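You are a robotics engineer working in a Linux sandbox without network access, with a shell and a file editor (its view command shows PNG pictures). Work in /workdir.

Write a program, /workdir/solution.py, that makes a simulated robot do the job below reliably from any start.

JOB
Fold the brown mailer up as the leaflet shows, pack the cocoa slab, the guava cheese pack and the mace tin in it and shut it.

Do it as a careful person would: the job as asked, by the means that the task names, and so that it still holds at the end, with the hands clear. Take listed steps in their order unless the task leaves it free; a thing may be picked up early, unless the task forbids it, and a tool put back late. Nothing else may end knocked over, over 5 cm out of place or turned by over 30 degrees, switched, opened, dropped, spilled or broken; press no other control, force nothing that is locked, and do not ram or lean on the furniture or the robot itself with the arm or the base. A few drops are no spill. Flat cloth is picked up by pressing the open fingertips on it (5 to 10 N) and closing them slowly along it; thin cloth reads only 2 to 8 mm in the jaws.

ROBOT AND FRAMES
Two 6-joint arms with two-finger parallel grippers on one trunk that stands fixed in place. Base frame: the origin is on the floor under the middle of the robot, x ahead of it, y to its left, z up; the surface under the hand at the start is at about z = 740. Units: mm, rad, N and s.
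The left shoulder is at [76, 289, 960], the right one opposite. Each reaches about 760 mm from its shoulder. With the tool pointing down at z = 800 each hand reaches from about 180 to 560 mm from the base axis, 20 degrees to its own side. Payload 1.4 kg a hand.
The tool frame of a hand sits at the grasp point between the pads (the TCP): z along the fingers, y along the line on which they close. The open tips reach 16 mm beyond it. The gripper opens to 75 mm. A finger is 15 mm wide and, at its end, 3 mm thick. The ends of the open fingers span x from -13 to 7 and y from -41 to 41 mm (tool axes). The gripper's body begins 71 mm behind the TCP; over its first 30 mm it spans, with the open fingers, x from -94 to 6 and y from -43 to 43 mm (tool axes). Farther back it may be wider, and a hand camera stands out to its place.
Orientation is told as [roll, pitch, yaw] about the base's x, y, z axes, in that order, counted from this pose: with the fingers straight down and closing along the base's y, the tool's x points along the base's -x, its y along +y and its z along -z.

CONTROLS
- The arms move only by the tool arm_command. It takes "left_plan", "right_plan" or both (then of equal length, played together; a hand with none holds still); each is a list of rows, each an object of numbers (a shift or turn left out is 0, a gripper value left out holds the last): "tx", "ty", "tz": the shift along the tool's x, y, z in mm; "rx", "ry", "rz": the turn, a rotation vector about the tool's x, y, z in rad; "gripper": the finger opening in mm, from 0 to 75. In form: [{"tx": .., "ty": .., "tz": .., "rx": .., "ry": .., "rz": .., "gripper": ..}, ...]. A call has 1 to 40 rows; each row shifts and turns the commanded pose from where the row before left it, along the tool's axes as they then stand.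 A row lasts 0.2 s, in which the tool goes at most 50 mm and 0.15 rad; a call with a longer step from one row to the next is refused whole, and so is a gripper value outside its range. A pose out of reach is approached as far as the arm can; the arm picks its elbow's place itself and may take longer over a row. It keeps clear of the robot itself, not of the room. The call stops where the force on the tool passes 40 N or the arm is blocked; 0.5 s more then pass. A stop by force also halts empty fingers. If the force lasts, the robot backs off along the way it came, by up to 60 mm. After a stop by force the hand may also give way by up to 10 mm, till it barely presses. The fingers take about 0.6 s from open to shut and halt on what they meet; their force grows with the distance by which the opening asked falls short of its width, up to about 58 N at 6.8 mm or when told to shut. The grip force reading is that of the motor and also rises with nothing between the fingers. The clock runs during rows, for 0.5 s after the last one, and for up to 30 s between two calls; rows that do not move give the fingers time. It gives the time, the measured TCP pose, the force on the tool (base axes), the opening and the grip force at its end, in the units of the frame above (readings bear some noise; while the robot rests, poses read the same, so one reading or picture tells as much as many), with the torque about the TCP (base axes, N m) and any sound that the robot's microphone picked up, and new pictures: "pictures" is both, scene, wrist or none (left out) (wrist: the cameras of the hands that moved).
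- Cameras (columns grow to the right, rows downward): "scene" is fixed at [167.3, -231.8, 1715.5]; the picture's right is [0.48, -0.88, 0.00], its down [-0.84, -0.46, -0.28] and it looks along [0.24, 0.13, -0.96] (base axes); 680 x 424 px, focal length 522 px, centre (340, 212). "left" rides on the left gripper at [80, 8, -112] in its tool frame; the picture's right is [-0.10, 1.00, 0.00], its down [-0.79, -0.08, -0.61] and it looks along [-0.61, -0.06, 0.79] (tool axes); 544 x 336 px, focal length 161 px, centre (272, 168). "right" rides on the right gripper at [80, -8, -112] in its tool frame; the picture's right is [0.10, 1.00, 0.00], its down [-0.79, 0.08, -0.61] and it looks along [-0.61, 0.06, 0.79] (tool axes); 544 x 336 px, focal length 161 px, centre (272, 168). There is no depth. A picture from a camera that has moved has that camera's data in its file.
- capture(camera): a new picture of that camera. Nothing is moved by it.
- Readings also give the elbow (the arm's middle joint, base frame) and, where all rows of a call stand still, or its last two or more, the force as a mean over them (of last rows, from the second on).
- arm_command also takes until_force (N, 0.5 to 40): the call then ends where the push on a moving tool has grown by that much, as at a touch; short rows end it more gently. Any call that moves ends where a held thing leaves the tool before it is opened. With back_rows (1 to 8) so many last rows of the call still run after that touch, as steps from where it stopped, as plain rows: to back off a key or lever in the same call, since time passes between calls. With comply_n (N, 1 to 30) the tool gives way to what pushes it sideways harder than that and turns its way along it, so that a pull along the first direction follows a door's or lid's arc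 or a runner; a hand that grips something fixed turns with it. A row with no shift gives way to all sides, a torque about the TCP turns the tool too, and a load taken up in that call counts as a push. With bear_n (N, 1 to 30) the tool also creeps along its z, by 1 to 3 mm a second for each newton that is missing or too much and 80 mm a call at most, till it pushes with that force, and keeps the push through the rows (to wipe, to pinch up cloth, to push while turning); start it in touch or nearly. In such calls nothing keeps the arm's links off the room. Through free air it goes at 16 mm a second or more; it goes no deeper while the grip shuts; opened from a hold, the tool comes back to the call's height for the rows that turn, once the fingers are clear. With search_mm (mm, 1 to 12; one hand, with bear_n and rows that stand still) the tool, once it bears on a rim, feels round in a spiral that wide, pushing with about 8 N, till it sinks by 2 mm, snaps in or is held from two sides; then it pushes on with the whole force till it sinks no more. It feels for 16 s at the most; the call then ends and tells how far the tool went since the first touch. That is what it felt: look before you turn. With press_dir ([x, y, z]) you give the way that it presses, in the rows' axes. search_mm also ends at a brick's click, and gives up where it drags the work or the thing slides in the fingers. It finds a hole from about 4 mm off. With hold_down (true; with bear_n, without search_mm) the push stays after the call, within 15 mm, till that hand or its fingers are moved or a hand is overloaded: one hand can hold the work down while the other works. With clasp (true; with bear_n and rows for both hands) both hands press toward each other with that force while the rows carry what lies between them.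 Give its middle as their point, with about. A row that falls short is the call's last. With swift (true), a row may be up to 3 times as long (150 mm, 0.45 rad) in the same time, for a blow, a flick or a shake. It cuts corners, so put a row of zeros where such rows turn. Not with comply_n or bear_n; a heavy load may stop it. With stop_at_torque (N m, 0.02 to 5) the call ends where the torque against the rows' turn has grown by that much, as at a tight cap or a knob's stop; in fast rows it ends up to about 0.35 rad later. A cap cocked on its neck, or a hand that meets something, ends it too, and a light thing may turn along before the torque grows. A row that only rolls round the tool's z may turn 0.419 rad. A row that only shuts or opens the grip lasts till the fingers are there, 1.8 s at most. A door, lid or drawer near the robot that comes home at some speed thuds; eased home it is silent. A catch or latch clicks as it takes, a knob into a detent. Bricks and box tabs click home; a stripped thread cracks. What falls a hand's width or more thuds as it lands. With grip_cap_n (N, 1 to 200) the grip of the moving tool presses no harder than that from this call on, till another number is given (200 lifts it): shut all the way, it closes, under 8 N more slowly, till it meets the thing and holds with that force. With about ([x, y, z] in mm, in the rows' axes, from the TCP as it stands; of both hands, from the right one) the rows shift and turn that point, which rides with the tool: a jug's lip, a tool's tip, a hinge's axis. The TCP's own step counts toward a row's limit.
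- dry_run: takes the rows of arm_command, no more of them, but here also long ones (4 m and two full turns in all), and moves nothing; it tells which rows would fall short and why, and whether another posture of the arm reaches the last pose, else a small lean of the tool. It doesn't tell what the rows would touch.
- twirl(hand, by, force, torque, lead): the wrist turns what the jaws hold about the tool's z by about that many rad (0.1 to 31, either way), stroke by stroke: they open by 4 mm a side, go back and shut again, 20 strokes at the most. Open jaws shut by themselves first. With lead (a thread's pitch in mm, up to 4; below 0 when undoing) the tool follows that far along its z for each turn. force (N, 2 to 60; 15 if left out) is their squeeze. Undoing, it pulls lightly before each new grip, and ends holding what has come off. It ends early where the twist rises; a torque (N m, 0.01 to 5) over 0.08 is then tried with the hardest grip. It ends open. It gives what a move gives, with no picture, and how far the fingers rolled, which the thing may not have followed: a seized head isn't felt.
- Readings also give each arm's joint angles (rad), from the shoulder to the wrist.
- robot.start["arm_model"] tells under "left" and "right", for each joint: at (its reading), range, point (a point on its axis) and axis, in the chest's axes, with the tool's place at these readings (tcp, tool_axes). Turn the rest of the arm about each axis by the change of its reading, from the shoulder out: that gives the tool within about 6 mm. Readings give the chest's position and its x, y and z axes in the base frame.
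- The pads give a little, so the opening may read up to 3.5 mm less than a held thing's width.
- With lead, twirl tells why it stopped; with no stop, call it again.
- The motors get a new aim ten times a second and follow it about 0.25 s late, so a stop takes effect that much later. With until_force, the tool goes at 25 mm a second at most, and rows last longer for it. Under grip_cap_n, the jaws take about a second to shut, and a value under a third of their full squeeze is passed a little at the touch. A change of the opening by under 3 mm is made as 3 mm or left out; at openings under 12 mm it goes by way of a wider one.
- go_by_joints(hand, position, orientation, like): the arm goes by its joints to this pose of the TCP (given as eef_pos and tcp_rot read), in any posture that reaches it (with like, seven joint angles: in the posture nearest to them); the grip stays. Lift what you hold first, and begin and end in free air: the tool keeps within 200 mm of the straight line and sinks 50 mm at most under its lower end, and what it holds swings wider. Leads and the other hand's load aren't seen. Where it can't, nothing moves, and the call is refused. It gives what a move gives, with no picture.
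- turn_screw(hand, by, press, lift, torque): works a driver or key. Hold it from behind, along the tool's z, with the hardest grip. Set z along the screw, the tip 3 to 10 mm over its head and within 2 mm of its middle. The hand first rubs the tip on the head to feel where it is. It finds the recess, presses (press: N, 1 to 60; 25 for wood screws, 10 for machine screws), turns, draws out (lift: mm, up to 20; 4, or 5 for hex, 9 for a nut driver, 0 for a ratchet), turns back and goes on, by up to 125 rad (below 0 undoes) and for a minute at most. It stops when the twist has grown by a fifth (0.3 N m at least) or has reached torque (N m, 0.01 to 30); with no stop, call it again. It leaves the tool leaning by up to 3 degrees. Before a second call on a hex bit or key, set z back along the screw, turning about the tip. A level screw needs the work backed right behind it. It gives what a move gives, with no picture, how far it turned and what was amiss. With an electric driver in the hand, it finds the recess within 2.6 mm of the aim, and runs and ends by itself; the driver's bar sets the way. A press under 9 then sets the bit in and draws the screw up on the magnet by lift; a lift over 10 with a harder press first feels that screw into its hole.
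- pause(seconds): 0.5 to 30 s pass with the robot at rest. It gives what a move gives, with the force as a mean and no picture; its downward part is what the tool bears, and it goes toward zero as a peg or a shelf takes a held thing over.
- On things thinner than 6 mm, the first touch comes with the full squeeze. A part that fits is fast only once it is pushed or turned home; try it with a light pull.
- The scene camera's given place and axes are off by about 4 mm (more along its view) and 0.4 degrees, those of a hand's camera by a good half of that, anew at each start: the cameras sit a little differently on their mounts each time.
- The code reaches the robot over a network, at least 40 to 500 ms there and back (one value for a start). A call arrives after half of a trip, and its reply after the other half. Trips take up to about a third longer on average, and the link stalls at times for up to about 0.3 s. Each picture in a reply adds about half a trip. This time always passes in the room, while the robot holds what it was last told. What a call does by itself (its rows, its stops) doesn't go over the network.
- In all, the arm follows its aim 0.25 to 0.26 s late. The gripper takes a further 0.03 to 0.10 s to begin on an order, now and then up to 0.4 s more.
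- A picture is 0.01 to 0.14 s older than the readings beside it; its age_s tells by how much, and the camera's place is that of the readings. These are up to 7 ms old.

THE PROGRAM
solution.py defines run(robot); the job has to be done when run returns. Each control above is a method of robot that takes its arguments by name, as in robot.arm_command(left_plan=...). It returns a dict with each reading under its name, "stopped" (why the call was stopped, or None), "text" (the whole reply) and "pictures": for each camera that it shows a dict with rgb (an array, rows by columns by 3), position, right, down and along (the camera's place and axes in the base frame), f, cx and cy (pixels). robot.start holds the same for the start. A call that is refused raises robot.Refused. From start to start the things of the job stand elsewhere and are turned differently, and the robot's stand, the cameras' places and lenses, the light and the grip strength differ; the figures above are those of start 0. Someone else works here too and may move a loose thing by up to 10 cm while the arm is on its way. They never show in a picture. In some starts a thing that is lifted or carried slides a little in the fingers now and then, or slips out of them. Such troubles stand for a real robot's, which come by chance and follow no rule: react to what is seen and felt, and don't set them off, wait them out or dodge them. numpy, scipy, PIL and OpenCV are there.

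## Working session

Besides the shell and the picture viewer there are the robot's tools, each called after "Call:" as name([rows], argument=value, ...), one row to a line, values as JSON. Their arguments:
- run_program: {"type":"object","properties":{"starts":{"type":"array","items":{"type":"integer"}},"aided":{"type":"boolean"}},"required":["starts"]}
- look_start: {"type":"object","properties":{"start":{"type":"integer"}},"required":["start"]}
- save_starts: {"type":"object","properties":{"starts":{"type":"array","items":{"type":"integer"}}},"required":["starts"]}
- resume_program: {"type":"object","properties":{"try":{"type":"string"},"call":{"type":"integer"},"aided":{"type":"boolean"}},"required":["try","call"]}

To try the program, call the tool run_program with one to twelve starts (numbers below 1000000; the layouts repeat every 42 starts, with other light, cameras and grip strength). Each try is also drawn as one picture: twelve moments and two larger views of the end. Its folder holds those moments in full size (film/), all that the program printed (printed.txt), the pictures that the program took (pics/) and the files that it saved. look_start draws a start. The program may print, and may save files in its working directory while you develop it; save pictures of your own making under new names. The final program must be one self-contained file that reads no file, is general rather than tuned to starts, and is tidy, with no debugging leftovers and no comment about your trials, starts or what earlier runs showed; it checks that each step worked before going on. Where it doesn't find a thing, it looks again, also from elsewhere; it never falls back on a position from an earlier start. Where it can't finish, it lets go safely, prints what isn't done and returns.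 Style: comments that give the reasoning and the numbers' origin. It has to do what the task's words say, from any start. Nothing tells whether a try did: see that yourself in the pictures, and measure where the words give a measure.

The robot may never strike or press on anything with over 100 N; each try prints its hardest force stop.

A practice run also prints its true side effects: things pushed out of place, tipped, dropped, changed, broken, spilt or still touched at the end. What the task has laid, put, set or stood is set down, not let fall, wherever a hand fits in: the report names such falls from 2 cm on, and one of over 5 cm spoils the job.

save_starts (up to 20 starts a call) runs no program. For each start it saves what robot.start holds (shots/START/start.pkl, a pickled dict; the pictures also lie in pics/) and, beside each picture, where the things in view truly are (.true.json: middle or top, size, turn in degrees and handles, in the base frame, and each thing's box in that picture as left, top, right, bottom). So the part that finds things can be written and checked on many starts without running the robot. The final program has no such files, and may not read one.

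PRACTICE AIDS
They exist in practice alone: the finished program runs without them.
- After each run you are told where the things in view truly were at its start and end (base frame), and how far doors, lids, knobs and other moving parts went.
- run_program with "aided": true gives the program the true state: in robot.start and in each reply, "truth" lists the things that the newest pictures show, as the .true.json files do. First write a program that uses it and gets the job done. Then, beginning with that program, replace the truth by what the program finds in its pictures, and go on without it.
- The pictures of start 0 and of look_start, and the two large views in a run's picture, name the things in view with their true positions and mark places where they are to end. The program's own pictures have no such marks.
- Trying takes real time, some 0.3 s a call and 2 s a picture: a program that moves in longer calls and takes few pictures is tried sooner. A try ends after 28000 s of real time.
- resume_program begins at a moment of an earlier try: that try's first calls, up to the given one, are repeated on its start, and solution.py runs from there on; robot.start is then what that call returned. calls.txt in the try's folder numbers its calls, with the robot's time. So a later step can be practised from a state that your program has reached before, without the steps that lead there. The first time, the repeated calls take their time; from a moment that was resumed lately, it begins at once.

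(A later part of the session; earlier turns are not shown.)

```bash
cd /workdir && cat solution.py && wc -l src/*.py
```

```text
import sys; sys.path.insert(0,'/workdir')
from dev import *
from main import *
def squeeze(s,side):
    arm=s.arms[side]; clicks=s.clicks
    def st(t): T=s.robot.angles(); m='+' if side>0 else '-'; print(t,[round(T[k+m],1) for k in('outer','top','inner')],T['back'],T['front'],arm.gap,s.robot.r[arm.name+'_gripper_force'],s.where(side,fingertip(arm.gap,-1)).point.round(),s.clicks-clicks)
    for k in range(3):
        widths = [w for w in (40, 33, 26, 20, 15, 11) if w < arm.gap] + [10] * 5
        s.move(side, [astride(16, width, 0) for width in widths], 60, grip_cap_n=32); st('hard')
        if arm.gap<10: break
        s.move(side,[astride(16,18)]*2)
    for k in range(3):
        s.move(side,[astride(16,9,13)]*2+[astride(28,9,13)]*2); st('open')
        s.move(side,[astride(28,9,8.3)]*4); st('light')
        s.move(side,[astride(z,9,8.3,force=(0,0,-f)) for z,f in((28,6),(20,6),(14,6))],30); st('slid')
        if s.clicks>clicks: break
    raise Failed('x')
def run(robot):
    Dev.squeeze_side=squeeze
    drive(robot,force=(6,7))
# NOTES (survive compaction)
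Leaflet: 1 blank; 2 front+back wall up; 3 ears in; 4 outer walls up; 5 inner walls rolled over (tabs in slots); 6 wings+tuck flap folded; 7 shut (flap inside front wall).
Mailer frame (u,v), truth yaw = angle of u; v toward lid. base u+-83.3, v+-51.5, t~3, table z=740. Same size in all 42 layouts; any yaw; centre x 238..496, y -290..107.
 front wall hinge v=-51.5 (65 high, u+-79.8, thumb notch); back wall v=51.5..116.5; ears hinge u=+-79.8; outer wall hinge +-83.3, top 148.3, inner 155..~218; lid 116.5..216; wings hinge +-72; tuck flap hinge 216.
 items 16 thick: cocoa 85x45 (dark red), guava 70x42 (pink) on left; mace 62x44 (yellow) on right.
Scene cam blocked by plant: fully in layout 12; partly 6,8,16,25. Glare in 11,39,21,33,41. shots/N has start pics for N=0..41. tmp/mont.py OUT COLS SCALE files = montage
   84 src/10_base.py
  148 src/20_model.py
  208 src/30_vision.py
   99 src/35_table.py
  232 src/40_arm.py
  162 src/50_motion.py
  204 src/60_watch.py
  270 src/70_table.py
  387 src/80_fold.py
  161 src/90_close.py
   15 src/99_run.py
 1970 total
```

```bash
cd /workdir && cat src/80_fold.py
```

```text
# ---------------------------------------------------------------- folding the box

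FRONT_CREASE, BACK_CREASE = vec(0, -FLOOR_V, CARD / 2), vec(0, FLOOR_V, CARD / 2)
SIDE_CREASE = vec(FLOOR_U, 0, CARD / 2)

# Closed fingers that pin the card down, each clear of the panel being raised meanwhile.
PIN_FOR_FRONT = Pose(vec(25, 28, CARD), attitude(vec(-.7, 0, -1), -EY), 0)
PIN_FOR_BACK = Pose(vec(25, -15, CARD), attitude(vec(-.3, 0, -1), EX), 0, vec(6, 0, 16))
PIN_OUTSIDE = Pose(vec(137, 0, CARD), attitude(vec(-.7, 0, -1), -EY), 0)
# The jaws across the upright front wall; the higher grip also clears a finished side wall.
LOW_PINCH = Pose(vec(45, -FLOOR_V, 42), aimed(40, 0, 0), 0)
HIGH_PINCH = Pose(vec(42, -FLOOR_V, 50), aimed(46, 0, 0), 0)


def risen(out, angle):
    """Along a panel that has risen by this angle from the direction out, and the way it goes on."""
    return out * cos(angle) + UP * sin(angle), UP * cos(angle) - out * sin(angle)


def fingertip(gap, which):
    """The point of one finger (which = 1 or -1, along the tool's y)."""
    return vec(6, which * gap / 2, 16)


def straddle(tilt, lean=0):
    """Jaws that close along v, pointing toward the lid by tilt and inward by lean.  Finger 1 is in front."""
    return attitude(vec(0, sin(tilt), -cos(tilt)), EX) @ turn(EY, -lean)


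def rocker(tilt, width, gap=None):
    """The rear fingertip on the floor just behind the front crease, with the jaws this wide."""
    return Pose(vec(35, 3 - FLOOR_V, CARD), straddle(tilt), gap, vec(0, -width / 2, 16))


def behind_front(angle, force=0, beyond=0):
    """The front finger of the open jaws against the outside of the front wall."""
    along, onward = risen(-EY, angle)
    reach = np.interp(angle, [4, 22, 45, 90, 150], [62, 57, 52, 52, 54]) + beyond
    return Pose(FRONT_CREASE + EX * 24 + along * reach, straddle(np.interp(angle, [0, 45], [16, 22]), 22),
                75, fingertip(75, 1), onward * force)


def behind_back(angle, force=0, low=False):
    """Closed fingers, from the side, behind the back wall and what hangs on it.  They bear on
    the flap, where little force is needed, or low on the lid; past upright, on the wall itself."""
    along, onward = risen(EY, angle)
    if low:
        u, reach = np.interp(angle, [45, 90, 120], [52, 50, 45]), np.interp(angle, [50, 95, 120], [84, 80, 57])
        behind = np.interp(angle, [30, 90, 150], [4, 1.5, 3])
    else:
        u, reach = np.interp(angle, [15, 45, 90], [35, 40, 45]), np.interp(angle, [40, 92, 120], [172, 165, 57])
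        behind = np.interp(angle, [15, 45, 90, 150], [22, 11, 1.5, 3])
    elevation = np.interp(angle, [15, 30, 80, 115], [25, 18, 17, 45])
    return Pose(BACK_CREASE + EX * u + along * reach - onward * behind, aimed(elevation, 0, 90),
                0, fingertip(0, 1), onward * force)


def scheduled(table, angle):
    """The attitude at this angle, from rows of (angle, elevation, azimuth, roll)."""
    angles, *columns = np.array(table).T
    return aimed(*(np.interp(angle, angles, column) for column in columns))


# Attitudes that keep the hand off the card and the wrist within its range while an ear swings in.
EAR_ATTITUDES = {
    'back': [(-20, 40, 0, 80), (40, 45, 10, 80), (70, 40, 20, 80), (100, 35, 30, 80), (125, 32, 45, 80), (150, 30, 50, 80)],
    'front': [(-20, 50, 30, 110), (10, 50, 40, 90), (40, 45, 40, 80), (70, 40, 50, 60), (100, 35, 50, 40),
              (125, 35, 40, 30), (150, 40, 20, 20)]}


def behind_ear(wall, angle, force=0):
    """Closed fingers low on an ear's outside; pushed higher up, it would jam on the floor."""
    end = 1 if wall == 'back' else -1
    along, onward = vec(cos(angle), -end * sin(angle), 0), vec(-sin(angle), -end * cos(angle), 0)
    return Pose(vec(EAR_U, 53 * end, 13) + 39 * along - 6 * onward, scheduled(EAR_ATTITUDES[wall], angle),
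                0, force=onward * force)


def fork(point, tilt, lean, width, which, force):
    """Jaws that close across a side wall, pointing inward by tilt and toward the lid by lean.
    Finger 1 is the upper or inner one."""
    return Pose(point + EY * 5, aimed(90 - tilt, 0, 90) @ turn(EY, -lean), width, fingertip(width, which), force)


def under_side(angle, force=0):
    """The upper finger under the side's three panels, which rise as one."""
    along, onward = risen(EX, angle)
    return fork(SIDE_CREASE + along * np.interp(angle, [2, 20, 50], [104, 106, 100]), np.interp(angle, [30, 94], [55, 45]),
                np.interp(angle, [5, 50], [0, 42]), np.interp(angle, [32, 80], [0, 45]), 1, onward * force)


def over_top(angle, force=0):
    """The same finger, going round the top of the upright outer wall."""
    along, onward = risen(EX, angle)
    return fork(SIDE_CREASE + UP * WALL + along * 35.5, 45, 42, 45, 1, onward * force)


def astride(z, width, gap=None, tilt=0, force=(0, 0, 0)):
    """The outer fingertip against the upright outer wall at height z, the other finger inside."""
    return fork(vec(FLOOR_U + 2.2, 0, z), tilt, 42, width, -1, vec(*force)).but(gap=width if gap is None else gap)


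WALL_GRIP = astride(30, 9, 0)
ON_RIDGE = Pose(vec(78, -10, RIM + 2), aimed(88, 0, 0), 0)


class Folder(Clearer):
    """Folds the walls.  A crease that is held at some angle for 15 to 25 s springs back to
    about 0.6 of it, so walls and ears are pushed to about 150 degrees to rest upright."""

    def __init__(self, robot):
        super().__init__(robot)
        self.locked = set()  # sides whose tab has clicked home

    def pin(self, side, pose, force, blind=False):
        (self.travel if blind else self.approach)(side, pose.shifted(0, 0, 70))
        self.arms[side].holding = pose
        self.move(side, touch(pose, force), 60)

    def unpin(self, side):
        arm = self.arms[side]
        self.move(side, [arm.holding, arm.holding.shifted(0, 0, 80)], 120)
        arm.holding = None

    def shut_on(self, side, poses, width, force):
        """Shut the jaws during these poses, and make sure that they hold card of this width."""
        self.move(side, poses, grip_cap_n=force)
        if abs(self.arms[side].gap - width) > 1.8:
            raise Mishap('the jaws missed the card')

    def hold(self, side, grip, down=0):
        """Hold the box by its front wall or by a locked side wall, and bring it back to its
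        work place if it has strayed.  The jaws also set the front wall upright."""
        arm = self.arms[side]
        if arm.holding and arm.gap < 1:
            self.let_go(side)
        if not arm.holding and grip is WALL_GRIP:
            self.approach(side, grip.but(gap=40).shifted(0, 0, 60), anywhere=True)
            self.move(side, [grip.but(gap=40)], 80)
            self.shut_on(side, [grip] * 7, 9, 20)
        elif not arm.holding:
            def across():
                return grip.turned(EX, 90 - self.angle('front'), FRONT_CREASE)

            self.approach(side, across().but(gap=46).backed(50).shifted(0, 0, 25), anywhere=True)
            self.move(side, [across().but(gap=46)], 80)
            self.shut_on(side, [across()] * 7, CARD, 20)
            self.expect({'front': 90}, 3)
        arm.holding = grip
        if self.astray(14, 4):
            spin = self.work.axes @ self.mailer.axes.T
            arm.frame = Mailer(self.work.origin + spin @ (arm.frame.origin - self.mailer.origin), spin @ arm.frame.axes)
            self.move(side, [grip] * 2, 40)
            self.believe(-side, self.mailer.at(*self.work.origin[:2], self.work.yaw))
        self.move(side, [grip.pressing(down)] * 2)

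    def release(self, side):
        arm = self.arms[side]
        if arm.holding:
            opened = arm.holding.but(gap=40)
            way = ([opened.shifted(0, 0, 60), opened.shifted(90, 0, 70)] if arm.holding is WALL_GRIP
                   else [opened.backed(60).shifted(0, 0, 20)])
            self.move(side, [arm.holding] + [opened] * 3 + way, 120)
            arm.holding = None

    def grip_of(self, side):
        """How this hand can hold the box as far as it is folded."""
        return HIGH_PINCH if len(self.locked) == 2 else WALL_GRIP if side in self.locked else LOW_PINCH

    def bring_back(self):
        """Return a mailer that has strayed to its work place."""
        if self.angle('front') < 60:
            return self.drag()
        side = next(iter(self.locked)) if len(self.locked) == 1 else self.hand_for(self.mailer)
        self.release(-side)
        self.stand_by(-side)
        self.hold(side, self.grip_of(side))
        self.release(side)
        self.look(side, FROM_CORNER)

    def insist(self, what, attempt, done, tries=6):
        """Persist with a step that needs the mailer at its work place."""
        self.persist(what, lambda: self.bring_back() if self.astray() else attempt(), done, tries)

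    def stand_by(self, side):
        self.travel(side, Pose(vec(240, -10, 140), aimed(70, 0, 45), 0))

    # Front and back wall

    def prise_front(self, side):
        """No finger fits under the flat card.  So one fingertip presses the floor, the other
        finger grips the front wall's cut edge, and the hand rocks back and lifts it."""
        arm = self.arms[side]
        self.stand_by(-side)
        self.approach(side, rocker(2.5, 75, 75).shifted(0, 0, 25))
        self.look(side, rocker(2.5, 75).shifted(0, 0, 14))
        self.move(side, touch(rocker(2.5, 75), 15), 60)
        self.move(side, [rocker(2.5, 73, 0).pressing(15)] * 4, grip_cap_n=12)
        tilt = 2.5
        for further in -10, -24:
            if arm.gap > 54:  # much less than the wall's height: the edge has slipped
                tilt = further
                self.move(side, [rocker(tilt, arm.gap).pressing(15)])
        if arm.gap > 54:
            self.wait(2)
        width = arm.gap
        self.move(side, [rocker(tilt * .5, width).pressing(15), rocker(tilt * .45, width, 75).pressing(3),
                         rocker(tilt * .45, width), rocker(tilt * .4, width).shifted(0, 0, 10),
                         rocker(tilt * .2, 75).shifted(0, 0, 40)])
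        self.measure_front(side)

    def measure_front(self, side):
        self.expect({'front': self.angle('front')})
        self.look(side, facing(vec(50, -60, 10), aimed(45, 0, 90), 130), {'front': (0, 120)})

    def push_front(self, side):
        self.stand_by(side)
        self.pin(-side, PIN_FOR_FRONT, 26)
        start = max(3, self.angle('front') - 15)
        self.approach(side, behind_front(start, beyond=15).shifted(0, 0, 40))
        self.move(side, [behind_front(start, beyond=15), behind_front(start + 1)], 50)
        self.sweep(side, behind_front, (start + 1, 0), (max(45, start + 10), 3), (100, 4.5), (135, 6), (152, 14))
        self.wait(25)
        self.sweep(side, behind_front, (152, 3), (80, 0))
        self.move(side, [behind_front(75).shifted(0, -5, 50)])
        self.unpin(-side)
        self.stand_by(-side)
        # On the way the ears meet the flat side walls and are bent back.
        self.expect({'front ear+': -20, 'front ear-': -20})
        self.measure_front(side)

    def raise_front(self):
        side = -self.lead_side
        self.insist('the front wall would not stand',
                    lambda: self.push_front(side) if self.angle('front') > 8 else self.prise_front(side),
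                    lambda: self.angle('front') > 72, 12)

    def measure_back(self, side):
        self.expect({'back': self.angle('back'), 'lid': 0, 'flap': 0})
        self.look(side, facing(vec(50, 70, 50), aimed(40, 0, 90), 170), {'back': (0, 115)})

    def lift_back(self, side):
        """The other hand tips the blank by its front wall, so that a finger gets under the flap."""
        self.stand_by(side)
        self.hold(-side, LOW_PINCH)
        under = Pose(vec(30, 226, 4), aimed(36, 0, 90), 0, fingertip(0, 1))
        self.approach(side, under.shifted(100, -5, 35))
        tipped = [LOW_PINCH.turned(EY, angle, EX * 128) for angle in (0, 7, 14)]
        self.move(-side, tipped[1:], 60)
        self.move(side, [under.shifted(70, 0, 0), under], 80)
        self.move(side, [behind_back(15)], 60, other=tipped[::-1])
        self.release(-side)
        self.pin(-side, PIN_FOR_BACK, 22, blind=True)  # the blank is still propped on the finger
        # Beyond 78 degrees the flap would meet the hand that pins the floor.
        self.sweep(side, behind_back, (15, .5), (50, 1.1), (82, 1.2))
        self.wait(6)
        self.sweep(side, behind_back, (82, 1), (30, 0))
        self.move(side, [behind_back(28).shifted(130, 0, 10)])
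        self.unpin(-side)
        self.measure_back(side)

    def push_back(self, side):
        self.stand_by(side)
        self.pin(-side, PIN_OUTSIDE, 26)
        start = min(self.angle('back') - 15, 70)
        self.approach(side, behind_back(start).shifted(110, 0, 10))
        self.move(side, [behind_back(start)])
        self.sweep(side, behind_back, (start, 0), (95, 1.5), (135, 5), (150, 13))
        self.wait(20)
        self.sweep(side, partial(behind_back, low=True), (150, 4), (80, 0))
        self.move(side, [behind_back(75, low=True).shifted(110, 0, 20)])
        self.unpin(-side)
        self.expect({'back ear+': -13, 'back ear-': -13})
        self.measure_back(side)

    def raise_back(self):
        side = self.lead_side
        self.insist('the back wall would not stand',
                    lambda: self.push_back(side) if self.angle('back') > 28 else self.lift_back(side),
                    lambda: self.angle('back') > 75, 8)

    def square_up(self, side):
        """With both walls up the box is short, and can be shifted away from the trunk."""
        def room(x):
            return on_map(self.board, np.array([vec(x + 200, y, 0) for y in range(-200, 201, 20)])).min()

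        def shift():
            self.stand_by(-side)
            self.hold(side, LOW_PINCH)
            self.look(-side, FROM_CORNER)

        self.work = self.mailer.at(max(range(370, 391, 5), key=lambda x: (min(room(x), 10), x)), 0, -90)
        self.persist('the box could not be set square', shift, lambda: not self.astray(14, 5))

    # Ears and side walls

    def push_ear(self, side, wall):
        name, path = sided(wall + ' ear', side), partial(behind_ear, wall)
        self.hold(-side, self.grip_of(-side), 8)
        start = min(self.angle(name), 70) - 30
        self.approach(side, path(start).shifted(50, 0, 45))
        self.move(side, [path(start).shifted(20, 0, 12), path(start)], 80)
        self.sweep(side, path, (start, 0), (max(50, start + 10), 1.8), (95, 2.5), (150, 3.5))
        self.wait(15)
        self.sweep(side, path, (150, 2), (70, 0))
        self.move(side, [path(70).shifted(60, 0, 45)], 120)
        self.expect({name: 90})
        self.look(side, facing(vec(80, 0, 30), aimed(50, 10, 80), 130), {'back': (50, 110), name: (-40, 130)})

    def right_back(self, side):
        """An ear leaves its wall leaning out, and would then keep the side wall's top from closing."""
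        path = partial(behind_back, low=True)
        self.hold(-side, self.grip_of(-side), 8)
        start = min(self.angle('back'), 80) - 18
        self.approach(side, path(start).shifted(110, 0, 10))
        self.move(side, [path(start)], 120)
        self.sweep(side, path, (start, 0), (99, 1.5))
        self.wait(2)
        self.move(side, [path(70), path(70).shifted(120, 0, 10)])
        self.measure_back(side)

    def roll_side(self, side):
        """Raise the outer wall and roll the inner one over the ears, into the fork of the jaws."""
        holder, grip = -side, self.grip_of(-side)
        self.hold(holder, grip)
        self.approach(side, under_side(2).shifted(65, 0, 50))
        # The holder tips the box until the finger can slip under the side's end.
        pivot, most = (FLOOR_U + CARD / 2, 7) if holder in self.locked else (128, 11)
        tipped = [grip.turned(EY, angle, EX * pivot) for angle in (0, most / 2, most)]
        self.move(holder, tipped[1:], 60)
        self.move(side, [under_side(2).shifted(50, 0, 0), under_side(2).shifted(-8, 0, 0)], 80)
        self.move(holder, tipped[1::-1] + [grip.pressing(8)], 60)
        self.sweep(side, under_side, (3, 0), (60, 1.2), (94, 1.4))
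        self.move(side, [over_top(angle, 3) for angle in (105, 118, 132, 145)], 40)
        if holder in self.locked:
            self.release(holder)  # there is no room for it beside the upright fork
        self.move(side, [astride(55, 45, tilt=30, force=(-2, 0, -2.5)), astride(55, 45, tilt=20, force=(-1, 0, -3)),
                         astride(55, 45, tilt=10, force=(0, 0, -3)), astride(55, 45, force=(0, 0, -3))], 40)
        self.move(side, [astride(38, 45, force=(0, 0, -2.5)), astride(15, 45, force=(0, 0, -2))], 40)

    def squeeze_side(self, side):
        """A hard squeeze low down brings the tab over its slot, and a pull downward sets it in,
        after which the wall stands by itself.  False if there is no double wall in the jaws."""
        arm = self.arms[side]
        for squeeze in 28, 36, 42, 42:
            widths = [w for w in (40, 33, 26, 20, 15, 11) if w < arm.gap] + [10] * 5
            self.move(side, [astride(16, width, 0) for width in widths], 60, grip_cap_n=squeeze)
            width = arm.gap
            if 7 < width < 10:
                self.move(side, [astride(20, 9, 0, force=(0, 0, -down)) for down in (8, 13, 17) for _ in range(3)])
            self.move(side, [astride(18, 9, 0)] + [astride(18, width, 26) for width in (15, 22, 26)], 60)
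            if width < 10:
                return width > 7
        return False

    def lock_side(self, side):
        """One try at rolling a side wall in and pressing its ridge until the tab clicks."""
        creases, clicks = [sided(name, side) for name in ('outer', 'top', 'inner')], self.clicks
        if self.angle(creases[0]) > 75:
            self.approach(side, WALL_GRIP.but(gap=45).shifted(0, 0, 60))
            self.move(side, [astride(16, 20, 45)], 80)
        else:
            self.roll_side(side)
        standing = self.squeeze_side(side)
        self.move(side, [astride(20, 24).shifted(0, 0, 80)], 120)
        if not standing:
            return self.look(side, FROM_CORNER, dict(zip(creases, [(0, 100), (0, 100), (0, 130)])))
        ears = [sided(wall + ' ear', side) for wall in ('front', 'back')]
        self.expect({**dict.fromkeys(ears + ['front', 'back'], 89), **dict(zip(creases, (90, 80, 100)))}, .5)
        self.approach(side, ON_RIDGE.shifted(0, 0, 45), anywhere=True)
        self.move(side, touch(ON_RIDGE, 20) + [ON_RIDGE.pressing(20)] * 4, 60)
        self.move(side, [ON_RIDGE, ON_RIDGE.shifted(0, 0, 40)], 80)
        if self.clicks > clicks:
            self.locked.add(side)
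            self.expect(dict(zip(creases, (90, 90, 90))), .5)

    def fold_side(self, side):
        for wall in ('front', 'back') if self.locked else ('back', 'front'):
            self.insist(f'a {wall} ear would not stay in', partial(self.push_ear, side, wall),
                        lambda: self.angle(sided(wall + ' ear', side)) > 72)
        if not self.locked:
            self.insist('the back wall would not stay upright', partial(self.right_back, side),
                        lambda: self.angle('back') > 82)
        self.insist('a side wall would not lock', partial(self.lock_side, side), lambda: side in self.locked)
        self.release(-side)
```

Call:
resume_program(try="076_start22", call=281, aided=true)

```text
start 22: the program ran to its end; ended at 645 s after 20 calls; force stops 0; side effects: spice mailer front is still touched; spice mailer left side is still touched; spice mailer left inner is still touched; picture: runs/077_start22/film.png
truly, at the start (base frame, mm): brown mailer middle [489.0, -30.0, 741.0], turned 41.0 degrees; cocoa slab middle [651.0, 362.0, 748.0], turned 72.0 degrees; brown mailer inside top [486.0, -27.0, 743.0], turned 41.0 degrees; guava cheese pack middle [300.0, 380.0, 748.0], turned 39.0 degrees; mace tin middle [468.0, -304.0, 748.0], turned 169.0 degrees; brown mailer tuck flap middle [328.0, 154.0, 741.0], turned to -0.0 degrees (shut 90.0, open 0.0); brown mailer left back ear middle [357.0, -35.0, 741.0], turned to 0.0 degrees (shut 90.0, open 0.0); brown mailer left wall top middle [374.0, -130.0, 741.0], turned to -0.0 degrees (shut 90.0, open 0.0); brown mailer left inner wall middle [348.0, -153.0, 741.0], turned to -0.0 degrees (shut 90.0, open 0.0); brown mailer lid middle [379.0, 95.0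, 741.0], turned to -0.0 degrees (shut 90.0, open 0.0); brown mailer left outer wall middle [401.0, -106.0, 741.0], turned to -0.0 degrees (shut 90.0, open 0.0); brown mailer right lid wing middle [452.0, 158.0, 741.0], turned to 0.0 degrees (shut 90.0, open 0.0); brown mailer left lid wing middle [307.0, 32.0, 741.0], turned to 0.0 degrees (shut 90.0, open 0.0); brown mailer back wall middle [434.0, 33.0, 741.0], turned to -0.0 degrees (shut 90.0, open 0.0); brown mailer left front ear middle [466.0, -160.0, 741.0], turned to -0.0 degrees (shut 90.0, open 0.0); brown mailer right back ear middle [512.0, 99.0, 741.0], turned to 0.0 degrees (shut 90.0, open 0.0)
truly, at the end (base frame, mm): brown mailer middle [395.0, 0.0, 741.0], turned -89.0 degrees; cocoa slab middle [554.0, 352.0, 748.0], turned 71.0 degrees; brown mailer inside top [399.0, 0.0, 743.0], turned -89.0 degrees; guava cheese pack middle [300.0, 380.0, 748.0], turned 39.0 degrees; mace tin middle [468.0, -304.0, 748.0], turned 169.0 degrees; brown mailer left inner wall middle [395.0, 77.0, 776.0], turned to 99.7 degrees (shut 90.0, open 0.0); brown mailer left outer wall middle [395.0, 83.0, 774.0], turned to 90.0 degrees (shut 90.0, open 0.0); brown mailer left back ear middle [424.0, 80.0, 773.0], turned to 89.5 degrees (shut 90.0, open 0.0); brown mailer left wall top middle [395.0, 80.0, 807.0], turned to 80.6 degrees (shut 90.0, open 0.0); brown mailer left front ear middle [366.0, 80.0, 772.0], turned to 89.5 degrees (shut 90.0, open 0.0); brown mailer right front ear middle [331.0, -99.0, 773.0], turned to -36.7 degrees (shut 90.0, open 0.0); brown mailer front wall middle [344.0, -1.0, 774.0], turned to 90.2 degrees (shut 90.0, open 0.0); brown mailer back wall middle [448.0, 0.0, 774.0], turned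 to 88.4 degrees (shut 90.0, open 0.0); brown mailer left lid wing middle [449.0, 96.0, 856.0], turned to 0.6 degrees (shut 90.0, open 0.0); brown mailer right outer wall middle [397.0, -116.0, 742.0], turned to 0.6 degrees (shut 90.0, open 0.0); brown mailer right back ear middle [456.0, -101.0, 772.0], turned to -17.6 degrees (shut 90.0, open 0.0)
truly, parts that move: brown mailer tuck flap turns from 90 (shut) to 0 (open) degrees: -0 at the start, -0.3 to -0 on the way, -0.2 at the end; brown mailer left back ear turns from 90 (shut) to 0 (open) degrees: 0 at the start, -35.3 to 156.1 on the way, 89.5 at the end; brown mailer left wall top turns from 90 (shut) to 0 (open) degrees: -0 at the start, -0 to 98.2 on the way, 80.6 at the end; brown mailer left inner wall turns from 90 (shut) to 0 (open) degrees: -0 at the start, -0 to 112.3 on the way, 99.7 at the end; brown mailer lid turns from 90 (shut) to 0 (open) degrees: -0 at the start, -3 to 9.8 on the way, 0.2 at the end; brown mailer left outer wall turns from 90 (shut) to 0 (open) degrees: -0 at the start, -0 to 90.4 on the way, 90 at the end; brown mailer right lid wing turns from 90 (shut) to 0 (open) degrees: 0 at the start, 0 to 0.7 on the way, 0.1 at the end; brown mailer left lid wing turns from 90 (shut) to 0 (open) degrees: 0 at the start, 0 to 0.6 on the way, 0.6 at the end
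hard [90.0, 70.0, 110.1] 88.4 90.2 8.6 33.8 [82. 10. 19.] 0
open [89.9, 69.4, 109.3] 88.3 90.3 12.6 0.2 [86.  6. 25.] 0
light [90.1, 67.7, 112.3] 88.3 90.4 8.6 24.9 [83.  6. 26.] 0
slid [90.1, 67.9, 112.1] 88.3 90.3 8.6 25.4 [83.  5. 23.] 0
open [89.8, 69.5, 108.3] 88.2 90.4 12.8 0.1 [86.  4. 25.] 0
light [90.0, 69.8, 110.3] 88.2 90.3 9.0 8.5 [84.  4. 25.] 0
slid [90.0, 80.6, 99.7] 88.2 90.2 9.4 10.7 [84.  3. 21.] 1
6@281[0, 0, 0, 1] FAIL Failed x n=301 644s real 112s
```

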